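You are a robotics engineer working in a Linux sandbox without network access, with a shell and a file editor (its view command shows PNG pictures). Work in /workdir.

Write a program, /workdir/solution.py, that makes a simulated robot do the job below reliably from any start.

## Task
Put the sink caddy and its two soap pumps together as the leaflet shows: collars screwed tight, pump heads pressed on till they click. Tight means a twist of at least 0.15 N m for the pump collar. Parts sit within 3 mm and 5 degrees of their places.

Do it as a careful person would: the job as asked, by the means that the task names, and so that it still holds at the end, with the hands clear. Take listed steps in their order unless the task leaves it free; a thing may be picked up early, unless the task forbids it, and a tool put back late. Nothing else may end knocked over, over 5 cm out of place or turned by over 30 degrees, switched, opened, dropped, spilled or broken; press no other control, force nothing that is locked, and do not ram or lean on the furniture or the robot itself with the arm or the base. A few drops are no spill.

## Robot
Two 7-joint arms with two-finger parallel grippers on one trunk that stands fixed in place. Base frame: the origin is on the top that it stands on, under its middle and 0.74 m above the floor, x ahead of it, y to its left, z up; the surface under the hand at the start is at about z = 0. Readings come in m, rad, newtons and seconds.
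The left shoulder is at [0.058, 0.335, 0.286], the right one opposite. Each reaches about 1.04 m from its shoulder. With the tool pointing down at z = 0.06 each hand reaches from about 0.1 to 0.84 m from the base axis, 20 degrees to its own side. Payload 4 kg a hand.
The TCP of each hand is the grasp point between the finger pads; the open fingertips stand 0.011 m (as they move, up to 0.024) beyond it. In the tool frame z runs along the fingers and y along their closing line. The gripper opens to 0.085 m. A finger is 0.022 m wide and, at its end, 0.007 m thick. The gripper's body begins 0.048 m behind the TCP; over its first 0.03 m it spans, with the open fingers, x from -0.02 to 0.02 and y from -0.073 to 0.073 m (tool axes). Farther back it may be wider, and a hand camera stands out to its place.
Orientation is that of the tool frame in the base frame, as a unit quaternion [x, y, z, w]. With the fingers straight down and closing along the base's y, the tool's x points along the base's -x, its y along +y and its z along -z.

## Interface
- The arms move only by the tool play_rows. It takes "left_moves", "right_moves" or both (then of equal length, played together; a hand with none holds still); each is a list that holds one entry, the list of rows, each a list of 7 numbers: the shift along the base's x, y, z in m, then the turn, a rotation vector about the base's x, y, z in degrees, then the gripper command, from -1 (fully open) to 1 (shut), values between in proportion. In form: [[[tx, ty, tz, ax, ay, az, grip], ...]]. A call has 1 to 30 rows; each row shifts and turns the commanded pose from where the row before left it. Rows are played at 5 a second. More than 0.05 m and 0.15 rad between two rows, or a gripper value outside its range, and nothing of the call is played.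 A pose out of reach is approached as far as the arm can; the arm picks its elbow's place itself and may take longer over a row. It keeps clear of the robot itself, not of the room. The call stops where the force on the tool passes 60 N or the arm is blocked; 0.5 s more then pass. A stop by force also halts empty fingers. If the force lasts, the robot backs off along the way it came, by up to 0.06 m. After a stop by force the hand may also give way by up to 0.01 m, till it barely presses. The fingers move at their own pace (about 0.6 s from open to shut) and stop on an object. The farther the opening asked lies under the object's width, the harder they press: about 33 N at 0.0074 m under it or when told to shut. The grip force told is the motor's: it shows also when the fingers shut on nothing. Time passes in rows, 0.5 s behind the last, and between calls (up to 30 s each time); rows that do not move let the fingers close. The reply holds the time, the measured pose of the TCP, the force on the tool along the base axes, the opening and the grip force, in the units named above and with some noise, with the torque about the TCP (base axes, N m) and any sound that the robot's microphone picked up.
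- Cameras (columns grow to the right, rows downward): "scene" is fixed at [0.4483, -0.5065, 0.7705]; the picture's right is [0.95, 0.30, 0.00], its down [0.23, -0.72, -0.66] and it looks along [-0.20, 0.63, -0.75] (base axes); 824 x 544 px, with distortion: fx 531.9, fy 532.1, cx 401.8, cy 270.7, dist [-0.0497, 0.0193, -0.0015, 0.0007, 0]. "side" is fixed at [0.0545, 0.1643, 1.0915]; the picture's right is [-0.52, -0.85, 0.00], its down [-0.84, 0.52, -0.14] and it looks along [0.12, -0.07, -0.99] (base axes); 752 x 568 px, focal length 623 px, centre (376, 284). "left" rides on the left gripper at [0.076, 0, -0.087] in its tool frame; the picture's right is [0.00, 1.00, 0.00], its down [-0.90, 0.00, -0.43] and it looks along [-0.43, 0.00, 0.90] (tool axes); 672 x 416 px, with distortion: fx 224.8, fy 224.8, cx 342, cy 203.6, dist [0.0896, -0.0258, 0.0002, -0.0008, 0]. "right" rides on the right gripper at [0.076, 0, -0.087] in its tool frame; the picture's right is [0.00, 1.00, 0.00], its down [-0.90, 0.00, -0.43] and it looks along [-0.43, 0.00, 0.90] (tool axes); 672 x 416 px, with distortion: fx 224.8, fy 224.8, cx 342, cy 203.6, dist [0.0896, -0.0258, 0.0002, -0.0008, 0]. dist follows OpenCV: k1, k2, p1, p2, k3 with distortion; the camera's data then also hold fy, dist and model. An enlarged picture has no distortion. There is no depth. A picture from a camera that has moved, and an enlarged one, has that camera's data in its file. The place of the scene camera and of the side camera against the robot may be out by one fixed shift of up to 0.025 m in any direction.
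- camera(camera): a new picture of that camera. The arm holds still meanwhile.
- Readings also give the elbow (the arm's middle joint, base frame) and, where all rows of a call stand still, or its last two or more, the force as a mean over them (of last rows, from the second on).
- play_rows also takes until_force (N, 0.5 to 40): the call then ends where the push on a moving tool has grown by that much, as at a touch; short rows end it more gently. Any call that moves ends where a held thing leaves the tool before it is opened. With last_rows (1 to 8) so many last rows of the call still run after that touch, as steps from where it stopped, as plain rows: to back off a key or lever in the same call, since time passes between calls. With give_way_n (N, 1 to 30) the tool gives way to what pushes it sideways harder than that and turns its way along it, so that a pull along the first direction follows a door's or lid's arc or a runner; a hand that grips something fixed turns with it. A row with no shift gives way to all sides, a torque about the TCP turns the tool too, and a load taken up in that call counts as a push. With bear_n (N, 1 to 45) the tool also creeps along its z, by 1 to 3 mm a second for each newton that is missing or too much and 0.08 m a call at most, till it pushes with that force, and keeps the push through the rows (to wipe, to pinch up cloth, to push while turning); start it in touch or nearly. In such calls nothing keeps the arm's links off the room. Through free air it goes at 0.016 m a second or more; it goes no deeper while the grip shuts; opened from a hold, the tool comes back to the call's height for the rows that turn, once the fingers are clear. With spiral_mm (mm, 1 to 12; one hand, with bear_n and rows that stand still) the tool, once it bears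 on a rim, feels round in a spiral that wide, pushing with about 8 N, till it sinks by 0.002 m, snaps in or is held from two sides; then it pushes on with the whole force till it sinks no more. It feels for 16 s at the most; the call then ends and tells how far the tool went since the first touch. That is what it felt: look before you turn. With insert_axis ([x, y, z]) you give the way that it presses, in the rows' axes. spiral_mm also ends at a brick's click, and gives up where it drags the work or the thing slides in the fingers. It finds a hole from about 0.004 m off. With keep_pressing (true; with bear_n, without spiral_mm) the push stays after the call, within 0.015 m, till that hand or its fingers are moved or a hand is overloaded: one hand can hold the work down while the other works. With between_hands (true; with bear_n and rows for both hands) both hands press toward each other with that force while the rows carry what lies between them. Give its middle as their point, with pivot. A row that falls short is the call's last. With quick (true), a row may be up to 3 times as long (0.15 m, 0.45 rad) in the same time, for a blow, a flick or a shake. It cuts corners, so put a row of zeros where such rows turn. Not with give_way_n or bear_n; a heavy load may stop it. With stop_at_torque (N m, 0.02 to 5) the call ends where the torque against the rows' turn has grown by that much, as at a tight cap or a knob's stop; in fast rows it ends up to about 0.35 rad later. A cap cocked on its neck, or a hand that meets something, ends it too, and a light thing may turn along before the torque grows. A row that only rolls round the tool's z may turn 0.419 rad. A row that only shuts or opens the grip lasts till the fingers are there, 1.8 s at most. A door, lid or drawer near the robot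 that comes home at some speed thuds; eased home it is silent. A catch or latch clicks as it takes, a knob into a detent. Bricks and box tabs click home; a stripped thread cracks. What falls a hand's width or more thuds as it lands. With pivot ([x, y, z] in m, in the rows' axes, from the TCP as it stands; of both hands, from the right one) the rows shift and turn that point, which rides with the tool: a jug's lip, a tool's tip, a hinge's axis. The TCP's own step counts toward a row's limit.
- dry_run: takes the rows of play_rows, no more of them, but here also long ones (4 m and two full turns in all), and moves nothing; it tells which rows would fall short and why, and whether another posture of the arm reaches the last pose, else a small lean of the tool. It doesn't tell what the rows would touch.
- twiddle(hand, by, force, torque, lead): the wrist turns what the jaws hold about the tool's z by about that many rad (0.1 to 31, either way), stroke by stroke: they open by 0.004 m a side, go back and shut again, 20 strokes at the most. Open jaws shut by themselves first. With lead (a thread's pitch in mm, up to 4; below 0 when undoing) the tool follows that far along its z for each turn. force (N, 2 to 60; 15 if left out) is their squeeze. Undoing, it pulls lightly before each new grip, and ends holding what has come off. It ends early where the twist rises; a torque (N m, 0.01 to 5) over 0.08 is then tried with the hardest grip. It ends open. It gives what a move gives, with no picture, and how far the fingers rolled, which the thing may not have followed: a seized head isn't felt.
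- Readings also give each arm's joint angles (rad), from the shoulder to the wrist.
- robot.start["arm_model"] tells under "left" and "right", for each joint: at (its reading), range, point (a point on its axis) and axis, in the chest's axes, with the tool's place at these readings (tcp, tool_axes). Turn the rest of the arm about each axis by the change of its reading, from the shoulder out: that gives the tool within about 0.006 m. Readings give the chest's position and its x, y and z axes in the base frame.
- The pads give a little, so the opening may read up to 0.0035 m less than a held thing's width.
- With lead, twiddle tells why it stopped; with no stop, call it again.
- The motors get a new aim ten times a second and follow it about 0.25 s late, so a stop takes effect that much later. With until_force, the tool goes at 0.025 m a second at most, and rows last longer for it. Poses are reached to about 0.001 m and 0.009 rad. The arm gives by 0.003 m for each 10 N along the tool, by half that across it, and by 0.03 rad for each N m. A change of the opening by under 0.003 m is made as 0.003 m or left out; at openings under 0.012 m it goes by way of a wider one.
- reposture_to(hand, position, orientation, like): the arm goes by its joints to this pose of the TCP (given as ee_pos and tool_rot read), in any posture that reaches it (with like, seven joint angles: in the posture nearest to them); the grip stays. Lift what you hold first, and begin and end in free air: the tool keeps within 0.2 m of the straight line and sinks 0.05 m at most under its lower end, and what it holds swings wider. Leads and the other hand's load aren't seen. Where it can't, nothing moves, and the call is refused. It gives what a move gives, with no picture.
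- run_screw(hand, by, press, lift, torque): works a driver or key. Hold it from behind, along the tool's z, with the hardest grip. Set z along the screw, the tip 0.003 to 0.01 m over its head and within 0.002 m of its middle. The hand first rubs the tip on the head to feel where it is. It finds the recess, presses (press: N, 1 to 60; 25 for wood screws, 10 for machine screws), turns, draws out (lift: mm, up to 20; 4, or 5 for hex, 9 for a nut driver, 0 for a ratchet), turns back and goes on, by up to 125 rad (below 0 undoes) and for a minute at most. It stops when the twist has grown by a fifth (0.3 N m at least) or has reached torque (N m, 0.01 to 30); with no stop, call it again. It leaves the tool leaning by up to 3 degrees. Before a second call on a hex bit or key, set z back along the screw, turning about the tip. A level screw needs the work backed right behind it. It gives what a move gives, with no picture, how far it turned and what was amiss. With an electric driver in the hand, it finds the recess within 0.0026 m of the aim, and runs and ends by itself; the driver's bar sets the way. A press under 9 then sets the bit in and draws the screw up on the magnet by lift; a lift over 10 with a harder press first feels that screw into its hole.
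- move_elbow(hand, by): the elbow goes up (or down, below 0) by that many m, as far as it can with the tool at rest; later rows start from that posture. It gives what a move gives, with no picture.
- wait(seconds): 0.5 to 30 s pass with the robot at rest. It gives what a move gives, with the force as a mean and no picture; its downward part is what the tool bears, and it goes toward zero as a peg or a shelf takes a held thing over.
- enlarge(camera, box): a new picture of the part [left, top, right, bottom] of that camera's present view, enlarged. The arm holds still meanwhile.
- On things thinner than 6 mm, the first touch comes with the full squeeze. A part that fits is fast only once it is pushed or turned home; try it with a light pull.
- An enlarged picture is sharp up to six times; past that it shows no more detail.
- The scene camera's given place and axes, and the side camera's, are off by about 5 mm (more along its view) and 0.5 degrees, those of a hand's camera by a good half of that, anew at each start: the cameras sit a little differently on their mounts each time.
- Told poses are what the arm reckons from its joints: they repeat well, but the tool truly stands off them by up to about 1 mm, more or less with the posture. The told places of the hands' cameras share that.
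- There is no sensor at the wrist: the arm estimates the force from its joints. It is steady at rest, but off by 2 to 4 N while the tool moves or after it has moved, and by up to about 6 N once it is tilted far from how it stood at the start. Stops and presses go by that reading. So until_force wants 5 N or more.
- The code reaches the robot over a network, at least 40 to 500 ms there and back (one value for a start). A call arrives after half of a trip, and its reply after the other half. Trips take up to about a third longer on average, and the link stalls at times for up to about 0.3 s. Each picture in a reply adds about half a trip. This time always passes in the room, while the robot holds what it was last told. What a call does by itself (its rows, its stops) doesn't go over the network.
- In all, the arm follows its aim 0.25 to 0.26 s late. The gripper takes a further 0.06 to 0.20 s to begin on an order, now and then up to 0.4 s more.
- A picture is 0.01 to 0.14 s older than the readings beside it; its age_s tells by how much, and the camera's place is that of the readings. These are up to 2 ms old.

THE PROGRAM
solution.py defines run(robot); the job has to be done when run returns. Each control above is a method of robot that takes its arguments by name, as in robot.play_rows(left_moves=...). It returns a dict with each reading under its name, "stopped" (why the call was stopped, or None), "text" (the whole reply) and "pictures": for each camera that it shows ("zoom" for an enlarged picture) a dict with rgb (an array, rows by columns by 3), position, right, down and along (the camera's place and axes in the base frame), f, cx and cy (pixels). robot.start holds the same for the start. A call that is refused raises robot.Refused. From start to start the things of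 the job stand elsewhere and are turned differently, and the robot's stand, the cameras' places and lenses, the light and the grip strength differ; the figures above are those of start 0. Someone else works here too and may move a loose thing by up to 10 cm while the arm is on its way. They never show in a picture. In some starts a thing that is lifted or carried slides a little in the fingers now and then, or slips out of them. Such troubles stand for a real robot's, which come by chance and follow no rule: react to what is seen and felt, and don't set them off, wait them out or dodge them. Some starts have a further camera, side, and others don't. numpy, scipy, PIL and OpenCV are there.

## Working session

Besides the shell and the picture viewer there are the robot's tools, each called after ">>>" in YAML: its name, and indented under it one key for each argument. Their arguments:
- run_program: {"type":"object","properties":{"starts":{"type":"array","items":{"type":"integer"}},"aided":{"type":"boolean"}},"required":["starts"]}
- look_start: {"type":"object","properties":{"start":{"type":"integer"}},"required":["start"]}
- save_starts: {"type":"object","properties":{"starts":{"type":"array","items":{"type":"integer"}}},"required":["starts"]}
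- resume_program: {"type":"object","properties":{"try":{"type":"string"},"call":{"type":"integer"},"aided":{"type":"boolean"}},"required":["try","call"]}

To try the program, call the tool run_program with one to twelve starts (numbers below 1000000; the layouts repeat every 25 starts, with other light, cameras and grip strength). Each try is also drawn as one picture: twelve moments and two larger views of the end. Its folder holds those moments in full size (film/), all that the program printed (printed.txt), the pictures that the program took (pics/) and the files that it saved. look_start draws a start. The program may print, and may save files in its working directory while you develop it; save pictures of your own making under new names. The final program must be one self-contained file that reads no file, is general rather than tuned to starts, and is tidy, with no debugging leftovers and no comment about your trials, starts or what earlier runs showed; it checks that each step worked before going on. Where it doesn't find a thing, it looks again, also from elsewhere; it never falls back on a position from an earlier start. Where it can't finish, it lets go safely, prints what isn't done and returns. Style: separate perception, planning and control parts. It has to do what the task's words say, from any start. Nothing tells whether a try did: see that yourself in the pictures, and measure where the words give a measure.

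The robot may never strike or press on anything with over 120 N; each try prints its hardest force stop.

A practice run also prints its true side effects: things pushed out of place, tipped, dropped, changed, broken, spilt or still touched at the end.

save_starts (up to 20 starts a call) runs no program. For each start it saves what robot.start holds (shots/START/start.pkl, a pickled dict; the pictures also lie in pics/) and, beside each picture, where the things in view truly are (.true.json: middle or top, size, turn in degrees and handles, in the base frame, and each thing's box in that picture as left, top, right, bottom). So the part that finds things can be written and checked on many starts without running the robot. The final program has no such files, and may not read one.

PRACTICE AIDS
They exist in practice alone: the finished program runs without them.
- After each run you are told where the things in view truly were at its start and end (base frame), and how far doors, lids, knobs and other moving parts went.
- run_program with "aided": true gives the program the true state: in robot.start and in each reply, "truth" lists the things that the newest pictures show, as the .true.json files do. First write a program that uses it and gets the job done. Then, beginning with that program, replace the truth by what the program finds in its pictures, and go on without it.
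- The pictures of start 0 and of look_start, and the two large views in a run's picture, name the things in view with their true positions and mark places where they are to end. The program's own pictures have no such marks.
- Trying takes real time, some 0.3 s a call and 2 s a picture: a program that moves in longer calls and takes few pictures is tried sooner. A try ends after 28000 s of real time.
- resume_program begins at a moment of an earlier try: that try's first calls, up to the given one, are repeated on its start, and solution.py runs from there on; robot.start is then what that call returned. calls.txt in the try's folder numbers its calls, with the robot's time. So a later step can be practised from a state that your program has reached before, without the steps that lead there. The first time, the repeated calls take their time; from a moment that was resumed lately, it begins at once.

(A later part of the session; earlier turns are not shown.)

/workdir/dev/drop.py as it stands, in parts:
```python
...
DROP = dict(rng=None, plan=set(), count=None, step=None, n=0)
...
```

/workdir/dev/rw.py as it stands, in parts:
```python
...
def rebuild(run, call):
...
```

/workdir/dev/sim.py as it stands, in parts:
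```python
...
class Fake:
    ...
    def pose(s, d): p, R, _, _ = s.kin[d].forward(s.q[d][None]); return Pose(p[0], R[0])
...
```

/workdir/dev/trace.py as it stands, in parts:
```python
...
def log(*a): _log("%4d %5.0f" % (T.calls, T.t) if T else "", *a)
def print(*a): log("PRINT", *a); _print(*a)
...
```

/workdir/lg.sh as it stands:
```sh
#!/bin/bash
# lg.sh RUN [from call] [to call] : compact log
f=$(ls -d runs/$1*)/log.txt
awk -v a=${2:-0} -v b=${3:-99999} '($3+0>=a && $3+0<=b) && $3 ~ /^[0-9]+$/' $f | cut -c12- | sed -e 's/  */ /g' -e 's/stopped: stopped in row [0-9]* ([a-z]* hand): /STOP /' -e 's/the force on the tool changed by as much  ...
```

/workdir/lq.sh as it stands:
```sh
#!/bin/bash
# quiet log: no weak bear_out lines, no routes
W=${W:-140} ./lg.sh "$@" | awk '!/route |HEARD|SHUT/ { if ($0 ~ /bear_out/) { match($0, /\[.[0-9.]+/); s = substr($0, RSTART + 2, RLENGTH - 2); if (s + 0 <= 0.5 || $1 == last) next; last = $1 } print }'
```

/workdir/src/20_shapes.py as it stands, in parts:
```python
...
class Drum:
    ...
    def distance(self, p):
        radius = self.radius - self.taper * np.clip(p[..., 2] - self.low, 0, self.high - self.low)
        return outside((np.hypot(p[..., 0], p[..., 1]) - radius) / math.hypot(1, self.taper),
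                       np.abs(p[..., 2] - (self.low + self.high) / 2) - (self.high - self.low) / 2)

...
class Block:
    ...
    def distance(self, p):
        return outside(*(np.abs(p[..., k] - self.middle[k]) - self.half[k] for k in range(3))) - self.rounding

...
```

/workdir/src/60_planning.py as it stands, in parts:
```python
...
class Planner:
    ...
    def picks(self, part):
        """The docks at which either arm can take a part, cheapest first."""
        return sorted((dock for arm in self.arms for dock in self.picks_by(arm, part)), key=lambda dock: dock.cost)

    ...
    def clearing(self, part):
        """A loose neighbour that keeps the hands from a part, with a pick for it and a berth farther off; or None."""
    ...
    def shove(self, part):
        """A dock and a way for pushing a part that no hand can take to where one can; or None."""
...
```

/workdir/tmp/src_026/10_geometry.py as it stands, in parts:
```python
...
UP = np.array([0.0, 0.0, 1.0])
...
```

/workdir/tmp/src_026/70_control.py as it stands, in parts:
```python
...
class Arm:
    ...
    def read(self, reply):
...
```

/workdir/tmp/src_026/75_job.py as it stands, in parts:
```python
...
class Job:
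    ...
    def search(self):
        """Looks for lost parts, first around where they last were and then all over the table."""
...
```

```bash
cd /workdir; W=160 ./lq.sh 026_start81 | awk '/DROP head/{f=1} /STEP cup/{exit} f' | grep -v " scan \|carved\|STEP\|lower\|STOP touch\|plunger" | head -40; echo; W=160 ./lq.sh 026_start81 | awk '/DROP brush/{f=1} f' | grep -v " scan \|carved" | head -30
```

```text
 736 1054 DROP head [ 0.2447 -0.8039 0.1358]
 739 1057 TRUTH pump head [ 0.224 -0.896 0.012] 180
 740 1058 PRINT Setback: the head slipped out of the right hand.
 746 1064 m212 bear_out head sup ['0.87'] change -0.5 -0.5 -0.1 -0.0 -0.0 1.8 true tilt 180 centre err [-1.0621 13.8575 -0.2036]
 747 1076 dock get head left [ 0.2056 -0.4418 -0.0002] tilt 30 cost 3.0
 753 1088 m261 measure head sup ['0.87'] change -0.1 0.7 -0.6 -0.0 -0.0 0.1 err -0.0 0.8 -0.8 yaw -0.1 tilt 0.0/0
 756 1091 m262 measure head sup ['0.85', '0.83'] change -0.0 -0.1 -0.2 -0.0 -0.0 -0.1 err -0.1 0.8 -1.0 yaw -0.2 tilt 0.0/0
 761 1098 grip head 0.0257
 763 1100 dock put head left [ 0.23 -0.44 0. ] tilt 30 cost 0.9
 766 1103 m263 measure_held head sup ['0.80'] change 0.1 -0.0 0.3 -0.0 0.1 0.2 err 0.3 0.7 -0.5 yaw -0.3 tilt 0.4/0
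 766 1103 m264 measure_held head sup ['0.81'] change 0.0 -0.0 0.5 -0.0 0.6 0.3 err 0.3 0.7 -0.6 yaw -0.4 tilt 0.9/0
 772 1113 dock get head left [ 0.23 -0.44 0. ] tilt 45 cost 2.6
 775 1118 m265 measure head sup ['0.86'] change -0.5 0.6 -0.6 0.0 0.0 -0.4 err 0.2 0.3 -0.6 yaw -0.4 tilt 0.0/0
 778 1120 m266 measure head sup ['0.85', '0.82'] change 0.0 -0.1 0.3 -0.0 0.0 0.0 err 0.2 0.2 -0.3 yaw -0.4 tilt 0.0/0
 781 1125 grip head 0.0257
 783 1128 dock put head left [ 0.408 -0.5331 0.1474] tilt 45 cost 2.7
 791 1137 m267 measure_held head sup ['0.80'] change -0.1 0.0 0.1 0.1 -0.0 -0.6 err 0.3 0.6 0.7 yaw -0.5 tilt 0.1/0
 791 1137 m268 measure_held head sup ['0.82'] change -0.4 0.0 0.5 0.0 0.3 -0.7 err 0.3 0.4 0.3 yaw -0.4 tilt 0.3/0
 796 1148 short left [ 0.4047 -0.5241 0.1822] [ 1.173 1.182 -0.005 0.539 -0.054 0.625 0.089] {'until_force': 12}
 797 1152 short left [ 0.4052 -0.526 0.1808] [ 1.171 1.18 -0.009 0.56 -0.054 0.592 0.093] {'until_force': 18}
 798 1156 STOP the arm was blocked; the commanded pose is now the measured {'until_force': 26} [ 0.4055 -0.5276 0.1766] F [3.3, 0.2, 2.2]
 803 1160 m269 measure head sup ['0.78'] change 0.2 -0.4 1.3 -0.6 -0.4 0.8 err -0.2 0.9 0.7 yaw -0.1 tilt 0.7/3
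 804 1161 confirm head for the amber bottle [ 0.1977 -0.404 1.3311] yaw 0.8
 805 1165 dock get head right [ 0.2229 -0.8821 0.0236] tilt 60 cost 4.1
 812 1186 m270 measure head sup ['0.80'] change 0.1 -0.1 -0.5 0.0 0.0 -0.3 true tilt 180 centre err [-0.9178 13.7824 -0.6601]
 815 1188 m271 measure head sup ['0.60', '0.82'] change -0.3 0.2 -0.7 0.0 -0.0 -0.3 true tilt 180 centre err [-0.8602 13.3942 -1.3651]
 820 1195 grip head 0.0216
 822 1198 dock put head right [ 0.2713 -0.7966 0.0109] tilt -37 cost 1.6
 823 1205 reposture dq 1.75 extra 0.7 off-like 1.45
 823 1205 stopped: stopped (right hand): the held thing left the tool; the commanded pose is now the measured {'hand': 'right', 'position': [0.28110163834873314
 823 1205 PRINT Setback: the head slipped out of the right hand.
 827 1209 m272 bear_out head sup ['0.57'] change 1.3 1.8 -0.3 -0.2 0.3 3.3 true tilt 83 centre err [-9.9569 8.2933 3.1492]
 828 1224 dock get head right [ 0.3508 -0.9532 0.0108] tilt 53 cost 3.4
 831 1230 m321 measure head sup ['0.68'] change 0.1 0.1 -0.8 -3.9 -0.2 -0.1 true tilt 83 centre err [-10.1936 8.5364 2.3979]
 834 1233 m322 measure head sup ['0.69', '0.73'] change -0.1 -0.1 -0.6 -1.6 -0.1 -0.1 true tilt 83 centre err [-10.1494 8.392 1.8367]
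 839 1240 grip head 0.0000
 839 1240 PRINT Setback: the fingers did not close on the head.
 843 1249 dock get head right [ 0.3509 -0.9533 0.0094] tilt -38 cost 4.8
 847 1261 m323 measure head sup ['0.05'] change -0.2 -1.4 -0.0 0.4 0.1 0.4 true tilt 83 centre err [15.7145 48.3311 1.7926]
 847 1261 PRINT Setback: the head is not where it was.

1006 1526 DROP brush [ 0.3271 -0.5136 0.1345]
1009 1528 TRUTH pot brush [ 0.273 -0.619 0.021] 91
1010 1531 PRINT Setback: the brush slipped out of the right hand.
1025 1543 m420 bear_out brush sup ['0.62'] change -1.7 -2.2 -0.3 0.0 -0.3 3.6 true tilt 91 centre err [-1.4982 0.0048 -0.444 ]
1025 1543 STEP brush
1025 1543 PRINT Setback: no hand can get at the brush.
1025 1543 FAILED brush
1026 1552 PRINT All steps are done.
1026 1552 END
```

```bash
cd /workdir; for k in 79 83 84 85; do echo "== $k"; W=160 ./lq.sh 026_start$k | awk '/DROP collar/{f=1} /twiddle/{if (f) exit} f' | grep -v " scan \|carved\|STEP\|STOP touch" | head -24; done
```

```text
== 79
 593 892 DROP collar [0.2476 0.0731 0.136 ]
 596 895 TRUTH pump collar [ 0.333 -0.103 0.015] 180
 597 896 PRINT Setback: the collar slipped out of the right hand.
 603 903 m232 bear_out collar sup ['0.65'] change 0.5 -1.2 0.3 0.1 0.0 -0.0 true tilt 180 centre err [-1.2454 0.3228 0.3043]
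 604 910 dock get collar right [ 0.0863 0.2387 -0.0003] tilt -30 cost 1.5
 607 914 m247 measure collar sup ['0.78'] change 0.6 0.5 0.1 0.1 -0.1 -0.0 err -0.4 0.3 -0.2 yaw 0.0 tilt 0.1/0
 610 917 m248 measure collar sup ['0.75', '0.79'] change 0.1 -0.3 0.4 -0.0 -0.1 0.0 err -0.2 0.2 0.2 yaw 0.0 tilt 0.0/0
 615 925 grip collar 0.0324
 617 928 dock put collar right [0.2898 0.3563 0.1078] tilt -30 cost 1.8
 623 936 m249 measure amber bottle sup ['0.77'] change 2.0 0.4 0.3 0.1 -0.1 0.1 err -1.4 -0.1 1.4 yaw -0.1 tilt 0.2/0
 624 936 m250 measure plunger sup ['0.67'] change 1.6 -0.2 0.1 0.3 -2.0 -0.0 err -1.2 0.3 -1.1 yaw 0.0 tilt 0.7/0
 627 939 m251 measure amber bottle sup ['0.76', '0.68'] change -0.3 -0.2 0.2 0.1 0.0 0.4 err -1.1 -0.2 1.6 yaw 0.3 tilt 0.3/0
 628 939 m252 measure plunger sup ['0.47', '0.87'] change 0.4 0.2 -0.1 0.2 -0.4 -0.0 err -1.1 0.5 -0.9 yaw 0.0 tilt 0.4/0
 629 939 m253 measure_held collar sup ['0.93'] change -0.3 -0.1 0.3 -0.0 0.0 0.1 err -1.0 0.3 0.2 yaw 0.0 tilt 0.1/0
 629 939 m254 measure_held collar sup ['0.92'] change -0.5 -0.1 0.5 -0.0 0.1 0.1 err -1.2 0.5 0.1 yaw 0.0 tilt 0.2/0
 633 948 lower (0.059, 0.018) {'step': 0.003} left 17.0
 637 954 lower (0.012, -0.006) {'step': 0.002} left -0.3
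 641 958 m255 measure collar sup ['0.79'] change -0.5 -0.4 -0.1 -0.1 0.1 0.0 err -1.3 0.6 -0.1 yaw 0.0 tilt 0.2/0
 643 960 confirm collar for the amber bottle [-0.2302 -1.1247 9.5616] yaw 99.9
 644 962 dock get collar left [0.2877 0.3565 0.1079] tilt -0 cost 2.0
 648 972 m256 measure collar sup ['0.63'] change -0.3 -1.4 -0.1 -0.1 -0.1 0.0 err -0.2 -0.4 -0.2 yaw 0.0 tilt 0.1/0
 651 974 m257 measure collar sup ['0.73', '0.70'] change 0.1 -0.1 0.9 0.5 -0.3 -0.0 err -0.2 -0.3 0.8 yaw 0.0 tilt 0.6/0
== 83
 425 622 DROP collar [ 0.3274 -0.2081 0.1994]
 428 624 TRUTH pump collar [ 0.277 -0.144 0.015] 0
 429 626 PRINT Setback: the collar slipped out of the right hand.
 433 631 m144 bear_out collar sup ['0.67'] change 1.1 3.0 -0.1 0.0 0.1 6.1 true tilt 90 centre err [-2.1393 -1.1629 -0.51 ]
 434 638 dock get collar right [ 0.2778 -0.1444 0.0005] tilt -15 cost 0.8
 437 640 m159 measure collar sup ['0.75'] change 1.0 1.4 0.3 0.0 0.0 0.0 err -0.7 -1.0 0.9 yaw 0.0 tilt 0.0/0
 440 643 m160 measure collar sup ['0.73', '0.79'] change -0.4 -0.1 -0.9 0.1 -0.0 -0.0 err -0.4 -1.3 -0.1 yaw 0.0 tilt 0.1/0
 445 651 grip collar 0.0327
 447 653 dock put collar right [0.1537 0.0604 0.1076] tilt -15 cost 1.3
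 452 659 m161 measure amber bottle sup ['0.70'] change 0.1 -0.9 -0.0 0.0 -0.0 0.7 err -0.7 -1.3 0.9 yaw -0.6 tilt 0.2/0
 453 659 m162 measure plunger sup ['0.66'] change 1.8 -0.2 -0.1 -0.4 -0.7 0.0 err -0.9 -1.3 -1.8 yaw 0.0 tilt 0.4/0
 456 662 m163 measure amber bottle sup ['0.69', '0.65'] change -0.0 -0.1 0.2 0.0 -0.0 -0.1 err -0.7 -1.3 1.0 yaw -0.6 tilt 0.2/0
 457 662 m164 measure plunger sup ['0.65', '0.69'] change 0.7 0.2 1.5 -0.2 0.1 -0.0 err -0.7 -0.7 -0.1 yaw 0.0 tilt 0.5/0
 458 662 m165 measure_held collar sup ['0.88'] change -0.2 -0.0 0.1 -0.1 -0.2 0.1 err 0.0 -1.6 -0.3 yaw 0.0 tilt 0.4/1
 458 662 m166 measure_held collar sup ['0.89'] change -0.2 -0.0 0.2 -0.1 -0.2 0.1 err -0.0 -1.7 -0.4 yaw 0.0 tilt 0.5/1
 462 671 lower (0.059, 0.018) {'step': 0.003} left 17.2
 466 677 lower (0.012, -0.006) {'step': 0.002} left -1.5
 470 682 m167 measure collar sup ['0.78'] change -0.1 -0.2 -0.3 -0.2 0.3 -0.0 err 0.1 -0.8 -0.6 yaw 0.0 tilt 0.3/0
 472 684 confirm collar for the amber bottle [-1.181 -0.396 8.2306] yaw 89.9
 473 685 dock get collar right [0.1541 0.0591 0.1074] tilt -0 cost 0.5
 476 690 m168 measure collar sup ['0.69'] change 0.4 -0.0 0.1 -0.1 -0.1 0.0 err 0.5 -0.6 -0.6 yaw 0.0 tilt 0.2/0
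 479 692 m169 measure collar sup ['0.69', '0.75'] change 0.0 0.0 0.1 -0.0 0.1 0.0 err 0.5 -0.6 -0.5 yaw 0.0 tilt 0.3/0
== 84
 564 858 DROP collar [0.3468 0.049 0.1358]
 567 860 TRUTH pump collar [ 0.416 -0.557 0.015] 0
 568 862 PRINT Setback: the collar slipped out of the right hand.
 574 869 m197 bear_out collar sup ['0.56'] change 0.1 1.4 -0.9 0.0 -0.0 0.0 err 1.8 -0.9 -0.9 yaw 0.0 tilt 180.0/0
 575 877 dock get collar right [ 0.4149 -0.559 -0.0001] tilt 0 cost 0.1
 580 888 m212 measure collar sup ['0.64'] change -1.2 -1.4 -0.1 -0.0 0.1 -0.0 err -0.1 -0.4 -0.2 yaw 0.0 tilt 0.1/0
 583 891 m213 measure collar sup ['0.68', '0.72'] change -0.2 0.1 0.6 0.0 0.0 -0.0 err 0.0 -0.4 0.4 yaw 0.0 tilt 0.1/0
 588 899 grip collar 0.0328
 590 903 dock put collar right [ 0.1154 -0.0146 0.1089] tilt 0 cost 1.2
 596 913 m214 measure amber bottle sup ['0.76'] change 0.2 -0.1 0.7 -0.1 0.1 0.2 err 0.2 0.1 1.1 yaw -0.4 tilt 0.2/0
 597 913 m215 measure plunger sup ['0.70'] change -1.2 0.4 -0.2 0.0 -0.4 -0.0 err 0.4 -0.6 0.1 yaw 0.0 tilt 0.1/0
 600 917 m216 measure amber bottle sup ['0.73', '0.71'] change -0.0 0.1 0.1 0.1 -0.0 -0.2 err 0.3 0.0 1.1 yaw -0.6 tilt 0.2/0
 601 917 m217 measure plunger sup ['0.69', '0.67'] change -0.1 0.1 -0.5 0.1 -0.0 -0.0 err 0.3 -0.6 -0.4 yaw 0.0 tilt 0.2/0
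 602 917 m218 measure_held collar sup ['0.86'] change -0.3 -0.0 0.1 0.1 -0.2 0.0 err -0.4 -0.2 0.3 yaw 0.0 tilt 0.1/0
 602 917 m219 measure_held collar sup ['0.86'] change -0.3 -0.0 0.2 0.1 -0.3 0.0 err -0.5 -0.3 0.2 yaw 0.0 tilt 0.2/0
 606 927 lower (0.059, 0.018) {'step': 0.003} left 19.5
 610 934 lower (0.012, -0.006) {'step': 0.002} left -0.8
 615 940 m220 measure collar sup ['0.70'] change -0.3 -0.3 -0.1 0.0 -0.1 -0.0 err 0.2 -0.4 0.1 yaw 0.0 tilt 0.1/0
 616 942 confirm collar for the amber bottle [-2.189 -0.8405 9.1238] yaw 70.0
 617 943 dock get collar right [ 0.1142 -0.0154 0.1081] tilt -0 cost 2.0
 620 955 m221 measure collar sup ['0.67'] change -0.6 -0.5 -0.1 0.0 -0.1 0.0 err 0.7 0.2 0.0 yaw 0.0 tilt 0.0/0
 623 958 m222 measure collar sup ['0.76', '0.76'] change 0.1 0.1 0.8 -0.2 0.0 0.0 err 0.6 0.1 0.8 yaw 0.0 tilt 0.2/0
== 85
 408 644 DROP collar [ 0.4137 -0.7757 0.1801]
 411 647 TRUTH pump collar [ 0.322 -0.363 0.015] 180
 412 650 PRINT Setback: the collar slipped out of the right hand.
 424 665 m149 bear_out collar sup ['0.64'] change 0.0 -0.7 -0.1 -0.0 -0.0 -0.0 true tilt 180 centre err [ 1.5698 0.6366 -0.0885]
 425 671 dock get collar left [ 0.1289 -0.4119 -0.0007] tilt 60 cost 2.8
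 431 688 m164 measure collar sup ['0.67'] change 1.2 0.9 1.0 0.0 -0.0 -0.0 err 0.2 -0.2 0.3 yaw 0.0 tilt 0.0/0
 434 691 m165 measure collar sup ['0.64', '0.69'] change -0.1 -0.2 0.2 0.0 -0.1 -0.0 err 0.3 0.0 0.5 yaw 0.0 tilt 0.1/0
 439 700 grip collar 0.0325
 441 702 dock put collar left [ 0.3145 -0.4969 0.1084] tilt 60 cost 1.9
 446 710 m166 measure amber bottle sup ['0.63'] change 0.8 -0.7 -0.0 0.0 0.0 0.7 err 0.4 0.8 0.7 yaw 0.3 tilt 0.2/0
 447 710 m167 measure plunger sup ['0.65'] change 0.1 1.9 0.0 -0.1 0.3 -0.0 err 0.3 0.1 -0.9 yaw 0.0 tilt 0.7/0
 450 714 m168 measure amber bottle sup ['0.60', '0.74'] change -0.9 0.8 0.4 -0.2 -0.0 -0.6 err 1.4 0.1 1.1 yaw -0.3 tilt 0.2/0
 451 714 m169 measure plunger sup ['0.71', '0.54'] change -0.2 -1.0 -0.4 0.4 -1.3 -0.0 err 0.4 -0.5 -0.8 yaw 0.0 tilt 0.6/0
 452 714 m170 measure_held collar sup ['0.71'] change 0.2 -0.0 0.3 -0.0 0.1 -0.2 err -0.0 0.2 1.2 yaw 0.0 tilt 0.3/1
 452 714 m171 measure_held collar sup ['0.81'] change 0.3 -0.1 -0.1 -0.0 0.8 -0.2 err 0.0 0.3 1.6 yaw 0.0 tilt 0.9/1
 456 725 lower (0.059, 0.018) {'step': 0.003} left 17.9
 460 732 lower (0.012, -0.006) {'step': 0.002} left 0.4
 464 737 m172 measure collar sup ['0.75'] change -0.5 0.8 1.4 -1.0 0.2 0.0 err 0.1 0.4 2.2 yaw 0.0 tilt 1.0/0
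 466 740 confirm collar for the amber bottle [-1.1675 -0.3603 11.7141] yaw -169.9
 467 742 dock get collar right [ 0.3141 -0.4979 0.1102] tilt -0 cost 0.9
 473 760 m173 measure collar sup ['0.71'] change 0.6 -0.3 -0.4 0.3 -0.0 0.0 err 0.6 0.9 1.8 yaw 0.0 tilt 1.0/0
 476 763 m174 measure collar sup ['0.74', '0.76'] change -0.3 0.1 -0.7 -0.0 -0.4 0.0 err 0.3 0.7 1.1 yaw 0.0 tilt 0.6/0
```

```bash
cd /workdir; for k in 79 83 84 85; do echo "== $k"; W=170 ./lq.sh 026_start$k | grep -v " scan \|carved\|STEP\|STOP touch" | grep -B5 -A5 "not where it was" | head -26; done
```

```text
== 79
 847 1428 grip head 0.0257
 849 1430 dock put head right [0.3325 0.2131 0.1473] tilt -0 cost 0.9
 854 1440 m285 measure plunger sup ['0.43'] change -2.3 1.3 -0.0 1.6 -1.3 -0.0 err -0.8 0.8 -1.0 yaw 0.0 tilt 2.6/0
 857 1443 m286 measure plunger sup ['0.52', '0.20'] change 0.5 0.0 -0.1 0.1 -1.2 0.0 err -0.3 1.0 -1.0 yaw 0.0 tilt 1.4/0
 857 1443 m287 measure plunger sup ['0.24'] change 0.5 -0.1 -0.0 0.5 -2.0 -0.0 err -0.3 0.9 -1.0 yaw 0.0 tilt 0.7/0
 857 1443 PRINT Setback: the plunger is not where it was.
 861 1447 m288 bear_out caddy sup ['0.65'] change 7.2 4.6 -0.1 0.1 0.1 3.4 
 861 1447 dock put head right [0.33 0.2114 0.1484] tilt -0 cost 3.0
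 866 1454 m289 measure plunger sup ['0.56'] change 1.1 -0.4 -0.0 0.0 -2.5 0.0 err -0.1 0.9 0.1 yaw 0.0 tilt 0.3/0
 870 1456 m290 measure_held head sup ['0.91'] change -0.1 -0.0 0.2 -0.0 -0.0 -0.2 err -0.0 0.9 0.1 yaw -0.6 tilt 0.2/0
 870 1456 m291 measure_held head sup ['0.91'] change -0.3 -0.0 0.5 -0.0 -0.2 -0.2 err 0.1 0.9 -0.2 yaw -0.5 tilt 0.3/0
== 83
 711 1208 m211 measure head sup ['0.84', '0.44'] change -0.1 0.0 -0.3 -0.0 0.0 0.1 err -1.5 0.2 -0.9 yaw -0.5 tilt 0.1/0
 711 1208 m212 measure head sup ['0.82'] change -0.2 -0.4 -0.2 0.0 0.0 0.0 err -1.1 -0.0 -0.7 yaw -0.5 tilt 0.1/0
 716 1216 grip head 0.0255
 718 1219 dock put head right [ 0.1538 -0.0897 0.1494] tilt 15 cost 1.8
 723 1226 m213 measure plunger sup ['0.27'] change -2.4 -4.5 0.0 -0.1 0.5 -0.0 err -9.5 0.8 1.1 yaw 0.0 tilt 1.8/0
 723 1226 PRINT Setback: the plunger is not where it was.
 727 1230 m214 bear_out caddy sup ['0.58'] change 11.9 2.9 0.0 0.1 -0.1 8.0 
 727 1230 dock put head right [ 0.1541 -0.09 0.15 ] tilt 15 cost 4.0
 728 1234 DROP head [ 0.1548 -0.0893 0.2223]
 731 1236 TRUTH pump head [0.14 0.061 0.161] 1
 732 1238 PRINT Setback: the head slipped out of the right hand.
== 84
 700 1156 m226 measure green bottle sup ['0.81'] change -0.7 -0.5 -0.5 0.0 0.0 -0.4 err -0.1 0.2 -0.2 yaw -0.4 tilt 0.0/0
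 701 1156 m227 measure plunger sup ['0.74'] change 2.2 -1.1 0.1 0.2 -0.5 -0.0 err -0.1 0.0 -1.8 yaw 0.0 tilt 0.3/0
 704 1160 m228 measure green bottle sup ['0.80', '0.50'] change -0.0 0.1 -0.3 0.2 0.0 0.1 err -0.1 0.3 -0.4 yaw -0.4 tilt 0.2/0
 705 1160 m229 measure plunger sup ['0.77', '0.22'] change -0.1 0.2 0.5 0.1 -0.4 -0.0 err -0.0 -0.1 -1.6 yaw 0.0 tilt 0.1/0
 705 1160 m230 measure plunger sup ['0.33'] change -0.9 0.5 -0.2 -0.2 -0.3 -0.0 err 0.4 0.8 -2.3 yaw 0.0 tilt 0.2/0
 705 1160 PRINT Setback: the plunger is not where it was.
 709 1165 m231 bear_out caddy sup ['0.81'] change 1.3 1.3 -0.4 0.0 0.1 -2.1 
 709 1165 dock put collar left [ 0.1607 -0.1583 0.1067] tilt 15 cost 1.6
 714 1173 m232 measure green bottle sup ['0.86'] change -0.1 0.3 -0.1 0.0 0.0 -0.1 err -0.5 0.5 -1.0 yaw -0.4 tilt 0.3/0
 715 1173 m233 measure plunger sup ['0.79'] change -0.1 -0.1 0.0 0.1 -0.4 -0.0 err -0.4 0.1 -2.6 yaw 0.0 tilt 0.1/0
 718 1176 m234 measure green bottle sup ['0.83', '0.72'] change -0.1 -0.1 0.5 -0.2 0.1 0.1 err -0.6 0.5 -0.4 yaw -0.3 tilt 0.4/0
== 85
 516 893 confirm collar for the amber bottle [-0.8621 0.0762 1.3958] yaw -169.9
 517 896 dock get collar right [ 0.3236 -0.3624 0.0299] tilt 0 cost 2.6
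 521 904 m176 measure collar sup ['0.42'] change -0.9 -0.8 -0.2 0.0 0.0 0.0 true tilt 180 centre err [ 0.3711 0.3295 -0.2915]
 524 907 m177 measure collar sup ['0.42', '0.30'] change 0.2 0.1 0.6 0.0 -0.0 -0.0 true tilt 180 centre err [0.5273 0.4404 0.3254]
 524 907 m178 measure collar sup ['0.34'] change -0.4 0.0 -0.1 0.0 0.0 -0.0 true tilt 180 centre err [-0.0479 0.2037 -0.4015]
 524 907 PRINT Setback: the collar is not where it was.
 539 923 verdict collar sup 0.50 tint 0.88 REJECTED
 554 944 verdict collar sup 0.47 tint 0.99 REJECTED
 560 956 m241 bear_out collar sup ['0.69'] change -5.7 -3.2 0.1 -0.0 -0.0 0.0 true tilt 180 centre err [1.725 0.8349 0.0819]
 560 956 verdict collar sup 0.69 tint 0.95 upended
 561 961 dock get collar right [ 0.3237 -0.3622 0.0301] tilt 0 cost 3.0
--
 687 1257 twiddle by 2.97 rolled 1.204 stopped the twist at the wrist rose to the torque asked for [ 0.2057 -0.6036 0.1365]
 691 1261 m274 measure collar sup ['0.75'] change -0.7 -0.4 0.8 -0.1 -0.6 -0.0 err 0.3 -0.1 0.9 yaw 0.0 tilt 0.3/0
 692 1263 confirm collar for the green bottle [ 0.5936 -0.9039 0.7652] yaw 160.0
 693 1265 dock get head right [ 0.5031 -0.7226 -0.0002] tilt -0 cost 0.1
 697 1272 m275 measure head sup ['0.10'] change 2.1 -1.9 0.0 0.0 0.0 -2.4 err -22.8 -6.1 -0.2 yaw -18.8 tilt 0.1/0
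 697 1272 PRINT Setback: the head is not where it was.
 701 1276 m276 bear_out head sup ['0.82'] change -2.8 -0.3 -0.6 0.0 0.0 -11.1 err 0.6 0.6 -0.6 yaw 0.6 tilt 0.0/0
 702 1289 dock get head right [ 0.1873 -0.9245 -0.0003] tilt 0 cost 0.6
 705 1294 m325 measure head sup ['0.87'] change -0.1 -0.3 -0.2 -0.0 0.0 1.6 err 1.1 0.2 -0.5 yaw -0.3 tilt 0.1/0
 708 1297 m326 measure head sup ['0.86', '0.68'] change 0.2 0.0 0.6 -0.0 0.0 0.1 err 1.0 0.1 0.1 yaw -0.3 tilt 0.1/0
 713 1306 grip head 0.0257
```

```bash
cd /workdir/dev; cat > t_drop.py <<'EOF'
import glob, re, numpy as np
num = lambda s: np.array([float(x) for x in re.findall(r"-?\d+\.?\d*(?:e-?\d+)?", s)])
rows = []
for f in sorted(glob.glob("/workdir/runs/02[456]_*/log.txt")):
    L = open(f).read().split("\n"); forced = None
    for i, l in enumerate(L):
        if " DROP " in l: forced = (i, num(l[l.index("["):]))
        m = re.search(r"Setback: the (.*) slipped", l)
        if not m: continue
        name = m.group(1); nat = not (forced and i - forced[0] < 9)
        at = forced[1] if not nat else None
        if nat:
            for b in L[i - 1:i - 6:-1]:
                if "SHUT" in b: at = num(re.findall(r"\[[^\]]*\]", b)[1]); frm = num(re.findall(r"\[[^\]]*\]", b)[0]); break
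                if "stopped" in b and "left the tool" in b: at = num(re.findall(r"\[[^\]]*\]", b)[-2]) if "F [" in b else None; break
        put = [b for b in L[:i] if "dock " in b][-1]
        print(f[14:25], "NAT" if nat else "   ", name, None if at is None else at[:3].round(2), "|", re.sub(" +", " ", put[put.index("dock"):])[:60]) if nat else None
EOF
python3 t_drop.py; grep -h "DROP" ../runs/026_start8[236]/log.txt | cut -c12-100
```

```text
024_start0/ NAT cup [0.21 0.38 0.16] | dock get cup right [ 0.2076 0.3811 -0.001 ] tilt -15 cost 1.
024_start0/ NAT brush [0.25 0.22 0.26] | dock put brush right [0.26 0.22 0. ] tilt 28 cost 0.8
024_start0/ NAT brush [ 0.49 -0.09  0.14] | dock put brush left [ 0.5 -0.08 0. ] tilt 60 cost 1.6
024_start29 NAT head [0.17 0.11 0.14] | dock get head right [ 0.1732 0.1173 -0.0003] tilt 15 cost 1.
024_start30 NAT green bottle [0.1  0.15 0.28] | dock put green bottle right [0.3627 0.2256 0.0083] tilt -0 c
024_start36 NAT caddy [0.23 0.2  0.16] | dock get caddy right [ 0.2266 0.198 -0.0008] tilt -0 cost 0.
024_start36 NAT caddy [0.23 0.21 0.14] | dock get caddy right [ 0.2325 0.2068 -0.0003] tilt -0 cost 0
024_start36 NAT cup [0.43 0.04 0.19] | dock put cup right [ 0.3793 -0.1104 0.0214] tilt 0 cost 1.9
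025_start52 NAT barrel [ 0.31 -0.7   0.18] | dock get barrel right [ 0.3081 -0.6973 0.0173] tilt 0 cost 0
025_start52 NAT cup [ 0.41 -0.19  0.19] | dock get cup left [ 0.4106 -0.1885 -0.0009] tilt -0 cost 0.4
025_start52 NAT cup [ 0.41 -0.19  0.18] | dock get cup left [ 0.4124 -0.1898 -0.0004] tilt -0 cost 0.1
025_start53 NAT head [0.26 0.05 0.22] | dock put head left [0.32 0.07 0. ] tilt 15 cost 1.5
025_start53 NAT collar [0.34 0.22 0.19] | dock put collar right [0.12 0.0463 0.1079] tilt 0 cost 0.9
025_start54 NAT green bottle [ 0.36 -0.16  0.22] | dock put green bottle left [0.2909 0.3579 0.0077] tilt -15 c
025_start61 NAT collar [ 0.24 -0.15  0.12] | dock get collar left [ 0.2395 -0.1477 -0.0003] tilt -0 cost 
025_start61 NAT collar [0.41 0.31 0.3 ] | dock put collar left [ 0.3412 -0.0724 0.1088] tilt 15 cost 1
026_start75 NAT green bottle [ 0.34 -0.03  0.28] | dock put green bottle right [0.3754 0.0933 0.008 ] tilt -75 
026_start75 NAT barrel [ 0.34 -0.04  0.28] | dock put barrel left [0.374 0.0938 0.018 ] tilt 0 cost 0.5
026_start75 NAT spring [ 0.36 -0.07  0.2 ] | dock put spring right [0.2265 0.0623 0.1127] tilt -0 cost 0.
026_start78 NAT head [ 0.2  -0.09  0.17] | dock put head right [ 0.2 -0.11 0. ] tilt 4 cost 2.0
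026_start80 NAT barrel [ 0.06 -0.53  0.36] | dock put barrel left [0.3627 0.2254 0.0174] tilt -75 cost 3.
026_start80 NAT collar [0.41 0.06 0.26] | dock put collar left [0.3616 0.2233 0.111 ] tilt -75 cost 3.
026_start80 NAT head [0.15 0.28 0.17] | dock put head right [0.05 0.16 0. ] tilt 45 cost 1.7
026_start81 NAT head [ 0.26 -0.84  0.2 ] | dock put head right [ 0.2713 -0.7966 0.0109] tilt -37 cost 1
026_start83 NAT collar [ 0.18 -0.77  0.36] | dock put collar left [ 0.215 -0.23 0.0166] tilt 18 cost 0.7
 294   358 DROP barrel [ 0.2447 -0.5202  0.0718]
 353   435 DROP spring [ 0.0332 -0.7908  0.0848]
 411   523 DROP spring [ 0.2044 -0.6491  0.1457]
 539   710 DROP plunger [ 0.1347 -0.7064  0.1834]
 742  1086 DROP cup [0.3594 0.0332 0.0846]
 798  1170 DROP brush [ 0.3939 -0.2061  0.1104]
 167   232 DROP barrel [ 0.2883 -0.4692  0.0723]
 229   323 DROP barrel [ 0.2665 -0.3289  0.1447]
 399   583 DROP plunger [ 0.156  -0.0958  0.1295]
 425   622 DROP collar [ 0.3274 -0.2081  0.1994]
 728  1234 DROP head [ 0.1548 -0.0893  0.2223]
1064  1881 DROP brush [ 0.1601 -0.0185  0.0614]
 105   165 DROP amber bottle [0.4036 0.1843 0.1355]
 260   419 DROP collar [ 0.2402 -0.1473  0.1365]
 556   884 DROP brush [0.1108 0.425  0.1103]
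```

```bash
cd /workdir/dev; cat v.py rw.py | head -70; W=170 ../lq.sh 026_start86 2>/dev/null | head -0; cd ..; W=170 ./lq.sh 026_start86 | awk '/DROP amber/{f=1} /FAILED amber/{print; exit} f' | head; W=170 ./lq.sh 026_start82 | awk '/DROP plunger/{f=1} /FAILED plunger/{print; exit} f' | grep -v " scan " | head -30
```

```text
"""python3 v.py RUN:m12 RUN:p5 ... -> tmp/m1.png"""
from tr import *
ims, labels = [], []
for a in sys.argv[1:]:
    run, k = a.split(":"); run = run if "_" in run else sorted(glob.glob(f"/workdir/runs/*_start{run}"))[-1].split("/")[-1]
    n = int(k[1:])
    if k[0] == "m":
        d = mrec(run, n); p = d["pics"][-1]; ims.append(drawn(p, d["shape"], d["pose"], d["others"])); labels.append("%s %s %.2f p%d" % (a, d["shape"].name, d["support"], p.n))
    else: ims.append(bgr(pic(run, n))); labels.append(a)
mont(ims, 3 if len(ims) > 4 else 2, "/workdir/tmp/m1.png", 0.75 if len(ims) > 4 else 1, labels)
"""rebuild a recorded world for the planner"""
from sim import *
from tr import SHAPES, rundir
def rebuild(run, call):
    k = int(run.split("start")[1]) % 25; robot = Fake(k); job = robot.job = Job(robot)
    d = pickle.load(open(f"{rundir(run)}/rec/room{call}.pkl", "rb")); job.world.room.__dict__.update(d["room"])
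    for name, pose in d["parts"]:
        part = next(p for p in job.world.parts if p.shape.name == name and not p.known); part.pose, part.known = Pose(*pose), True
    stand, = job.world.of_shape(STAND)
    for part in job.world.parts:
        if part.carrier and stand.distance(part.middle) > 0.02: part.carrier = None
    for arm in job.arms: job.planner.parking(arm)
    return job
if __name__ == "__main__":
    job = rebuild("025_start51", 408); pl = job.planner
    for p in job.world.parts: print(p.shape.name, p.known, p.pose.p)
    g, = job.world.of_shape(GREEN_BOTTLE)
    collar = Part(COLLAR, g.pose.raised(0.101))
    for arm in job.arms:
        d, a = pl.stroke(arm, collar, 0.05); print(arm.side, d.cost, a)
        bearing = math.atan2(*(collar.pose.p - arm.kinematics.shoulder)[1::-1])
        tools = [upright(collar.pose.p) @ grasp(COLLAR, 0.004, 0.0, bearing - k * math.radians(10)) for k in range(-15, 16)]
        for h in (0, 0.04, 0.08):
            print(h, "".join("x" if not np.isfinite(c) else "." for c in pl.strain(arm, [t.raised(h) for t in tools], 0.05, ignore=(collar,))),
                  "".join("x" if r < 0.04 else "." for r in arm.kinematics.inverse(np.array([t.raised(h).p for t in tools]), np.array([t.R for t in tools]))[1]))
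    print(pl.aside)
 105 165 DROP amber bottle [0.4036 0.1843 0.1355]
 108 168 TRUTH amber soap bottle [0.441 0.293 0.026] 90
 109 170 PRINT Setback: the amber bottle slipped out of the right hand.
 114 177 scan p061 right [0.4023 0.1839 0.2168]
 115 177 m079 bear_out amber bottle sup ['0.71'] change 1.1 10.0 0.2 0.0 0.4 16.5 true tilt 90 centre err [ 0.0618 -15.5031 0.2721]
 115 177 carved 10 (array([1., 0., 0.]), np.float64(0.6900000000000002))
 115 177 STEP amber bottle
 115 177 PRINT Setback: no hand can get at the amber bottle.
 115 177 FAILED amber bottle
 539 710 DROP plunger [ 0.1347 -0.7064 0.1834]
 542 713 TRUTH pump plunger [ 0.036 -0.633 0.135] 0
 543 714 PRINT Setback: the plunger slipped out of the right hand.
 556 726 m209 bear_out plunger sup ['0.56'] change -0.6 -9.4 0.0 -0.0 0.0 -13.3 err -18.9 -31.2 -129.7 yaw 0.0 tilt 92.9/0
 556 726 verdict plunger sup 0.57 tint 0.00 REJECTED
 579 769 m220 bear_out plunger sup ['0.52'] change -1.0 -6.3 0.1 -0.0 -0.0 -9.3 err -19.4 299.4 -129.6 yaw 0.0 tilt 92.8/0
 579 769 carved 26 (array([1., 0., 0.]), np.float64(0.6900000000000002))
 579 769 STEP plunger for the green bottle
 580 773 dock get head right [ 0.0356 -0.4522 -0.0002] tilt -45 cost 3.0
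 583 777 m227 measure head sup ['0.82'] change 0.7 0.4 -0.3 0.0 -0.0 2.4 err 1.0 -0.0 -0.5 yaw 1.4 tilt 0.1/0
 586 780 m228 measure head sup ['0.80', '0.69'] change 0.4 -0.3 0.7 0.0 0.0 0.1 err 0.7 -0.4 0.1 yaw 1.5 tilt 0.1/0
 591 787 grip head 0.0255
 593 790 dock put head right [ 0.08 -0.47 0. ] tilt -45 cost 2.3
 596 792 m229 measure_held head sup ['0.79'] change -0.2 -0.1 0.3 -0.0 0.3 0.0 err 0.1 0.3 0.4 yaw 1.0 tilt 0.3/0
 596 792 m230 measure_held head sup ['0.80'] change -0.9 -0.1 1.5 0.0 -0.0 -0.1 err 1.4 1.0 0.2 yaw 1.1 tilt 0.1/0
 598 798 STOP touch {'until_force': 6.0} [ 0.0693 -0.4758 0.0288] F [-1.9, 0.7, -1.7]
 601 801 PRINT Setback: no hand can get at the plunger for the green bottle.
 601 801 FAILED plunger for the green bottle
```

```bash
cd /workdir/dev; grep -h "scan p" ../runs/026_start81/log.txt | tail -n 3 | cut -c12-; python3 v.py 81:m420 86:m079 86:p061 82:m220; ls ../runs/026_start81/rec/room* ../runs/026_start86/rec/room*
```

```text
 955  1443 scan p212 right [ 0.3409 -0.4649  0.2158]
1015  1536 scan p222 right [ 0.3321 -0.5477  0.2187]
1022  1542 scan p228 right [ 0.3516 -0.5739  0.3398]
../runs/026_start81/rec/room1025.pkl
../runs/026_start81/rec/room216.pkl
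../runs/026_start81/rec/room305.pkl
../runs/026_start81/rec/room428.pkl
../runs/026_start81/rec/room746.pkl
../runs/026_start81/rec/room827.pkl
../runs/026_start81/rec/room851.pkl
../runs/026_start81/rec/room956.pkl
../runs/026_start81/rec/room96.pkl
../runs/026_start86/rec/room115.pkl
../runs/026_start86/rec/room506.pkl
../runs/026_start86/rec/room571.pkl
../runs/026_start86/rec/room68.pkl
```

View /workdir/tmp/m1.png

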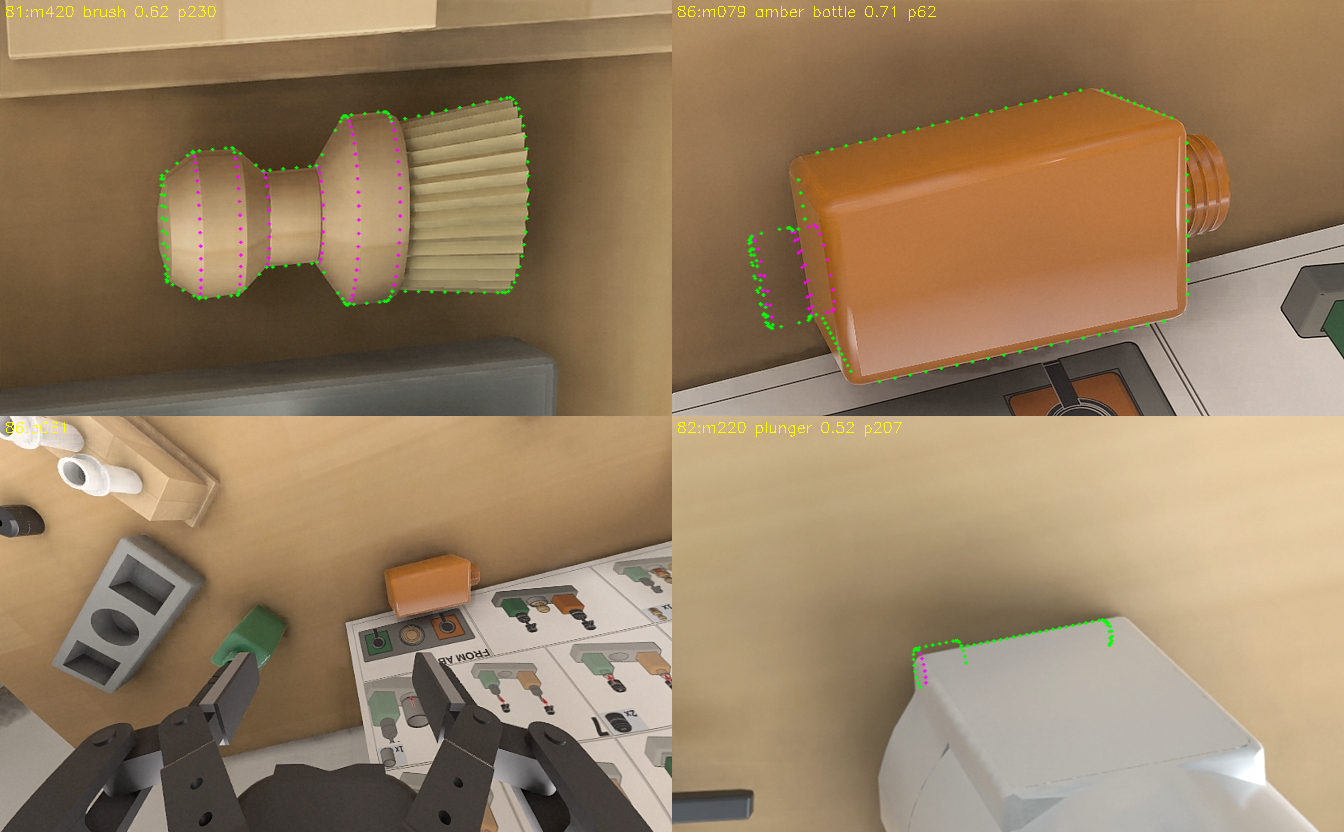

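```bash
cd /workdir; W=150 ./lg.sh 026_start86 114 116 | cut -c1-140; cd dev; cat > t_stuck.py <<'EOF'
from rw import *
import time
run, call, name = sys.argv[1], int(sys.argv[2]), sys.argv[3]
job = rebuild(run, call); pl = job.planner; W = job.world
part = min((p for p in W.parts if p.shape.name == name and p.known), key=lambda p: abs(p.pose.R[2, 2]))
caddy = job.caddy
for p in W.parts:
    if p is not caddy and p.known and p.pose.p[2] > 0.005 and p is not part and caddy.distance(p.pose.p * [1, 1, 0] + UP * 0.02) < 0: p.carrier = caddy
print(part.pose.p, part.pose.R[:, 2], "gap", W.distance(part.corners, (part,)).min(), "room", W.room.distance(part.corners).min())
t = time.process_time(); picks = pl.picks(part); print("picks", len(picks), [(d.arm.side, round(d.cost, 1), d.family) for d in picks[:3]])
print("clearing", pl.clearing(part) and pl.clearing(part)[0].shape.name)
s = pl.shove(part); print("shove", s and (s[0].arm.side, s[0].cost, s[1]), time.process_time() - t)
c = part.middle; i, j = np.rint((c - W.room.ORIGIN)[:2] / 0.01).astype(int)
np.set_printoptions(linewidth=250); print("\n".join(" ".join("%2d" % h if h else " ." for h in row) for row in np.rint(W.room.heights[i + 12:i - 7:-1, j + 12:j - 13:-1] * 100).astype(int)))
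EOF
export OMP_NUM_THREADS=1; python3 t_stuck.py 026_start86 115 "amber bottle"; python3 t_stuck.py 026_start81 1025 brush | head -4;  python3 t_stuck.py 025_start51 106 "amber bottle" | head -4
```

```text
 114 177 scan p061 right [0.4023 0.1839 0.2168]
 115 177 m079 bear_out amber bottle sup ['0.71'] change 1.1 10.0 0.2 0.0 0.4 16.5 true tilt 90 centre err [ 0.0618 -15.5031 0.2721]
 115 177 m080 bear_out amber bottle sup ['0.46'] change 6.0 0.0 0.1 0.0 0.2 0.0 true tilt 90 centre err [ 0.7197 -3.5287 0.3592]
 115 177 m081 bear_out amber bottle sup ['0.80'] change -2.4 0.1 0.3 -0.0 -0.6 -0.1 true tilt 90 centre err [0.8328 0.1143 0.5838]
 115 177 m082 bear_out amber bottle sup ['0.71'] change 0.0 -0.0 0.0 0.0 0.1 0.0 true tilt 90 centre err [ 0.0528 -15.5213 0.3049]
 115 177 m083 bear_out amber bottle sup ['0.58'] change 10.5 -0.0 0.1 -0.0 -0.4 -0.1 true tilt 90 centre err [ 0.6309 -4.9896 0.38 ]
 115 177 m084 bear_out amber bottle sup ['0.45'] change -3.6 -0.0 0.0 0.0 -0.2 -0.1 true tilt 90 centre err [ -0.7415 -29.8562 0.2985]
 115 177 m085 bear_out amber bottle sup ['0.20'] change 2.4 1.6 -0.1 -0.0 -0.2 -4.7 true tilt 90 centre err [ -2.3431 -31.0248 0.1368]
 115 177 carved 10 (array([1., 0., 0.]), np.float64(0.6900000000000002))
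 115 177 STEP amber bottle
 115 177 PRINT Setback: no hand can get at the amber bottle.
 115 177 FAILED amber bottle
 115 177 STEP green bottle
 116 188 dock get green bottle right [ 0.444 0.0519 -0.0004] tilt -0 cost 0.1
[0.44 0.24 0.03] [0.05 1.   0.  ] gap 0.0030156678557395934 room 0.0070156678557395935
picks 0 []
clearing None
shove None 5.114288224
28 28 28 28 28 28 28 28 28 28 28 28 28 28 28 28 28 28 28 28 28 28 28 28 28
28 28 28 28 28 28 28 28 28 28 28 28 28 28 28 28 28 28 28 28 28 28 28 16 14
28 28 28 28 28 28 28 28 28 28 28 28 28 28 28 28 28 28 28 28 28 18 16 14 12
28 28 28 28 28 28 28 28 28 28 28 28 28 28 28 28 28 28 28 28 18 16 14 12 10
28 28 28 28 28 28 28 28 28 28 28 28 28 28 28 28 28 28 20 18 16 14 12 10 10
28 28 28 28 28 28 28 28 28 28 28 28 28 28 28 28 22 20 18 16 14 12 12 10  8
28 28 28 28 28 28 28 28 28 28 28 28 28 28 28 22 20 18 16 14 12 12 10  8  6
28 28 28 28 28 28 28 28 28 28  .  .  .  .  .  . 18 16 14 12 12 10  8  6  4
28 28 28 28 28 28 28 28 28  .  .  .  .  .  .  .  . 14 14 12 10  8  6  4  2
 .  .  .  .  .  .  .  .  .  .  .  .  .  .  .  .  .  .  . 10  .  .  .  .  .
 .  .  .  .  .  .  .  .  .  .  .  .  .  .  .  .  .  .  .  .  .  .  .  .  .
 .  .  .  .  .  .  .  .  .  .  .  .  .  .  .  .  .  .  .  .  .  .  .  .  .
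 .  .  .  .  .  .  .  .  .  .  .  .  .  .  .  .  .  .  .  .  .  .  .  .  .
 .  .  .  .  .  .  .  .  .  .  .  .  .  .  .  .  .  .  .  .  .  .  .  .  .
 .  .  .  .  .  .  .  .  .  .  .  .  .  .  .  .  .  .  .  .  .  .  .  .  .
 .  .  .  .  .  .  .  .  .  .  .  .  .  .  .  .  .  .  .  .  .  .  .  .  .
 .  .  .  .  .  .  .  .  .  .  .  .  .  .  .  .  .  .  .  .  .  .  .  .  .
 .  .  .  .  .  .  .  .  .  .  .  .  .  .  .  .  .  .  .  .  .  .  .  .  .
 .  .  .  .  .  .  .  .  .  .  .  .  .  .  .  .  .  .  .  .  .  .  .  .  .
[ 0.23 -0.62  0.02] [ 1.    0.06 -0.04] gap 0.010615215258867126 room 0.18713641166687012
picks 0 []
clearing None
shove None 0.976169581
[ 0.38 -0.16  0.03] [0.71 0.71 0.01] gap 0.0026951774060726165 room 0.006695177406072617
picks 18 [('left', np.float64(3.2), (0.018, np.float64(1.9198621771937625))), ('left', np.float64(3.4), (0.018, np.float64(-1.9198621771937625))), ('left', np.float64(3.6), (0.018, np.float64(1.5707963267948966)))]
clearing collar
shove None 5.688877876
```

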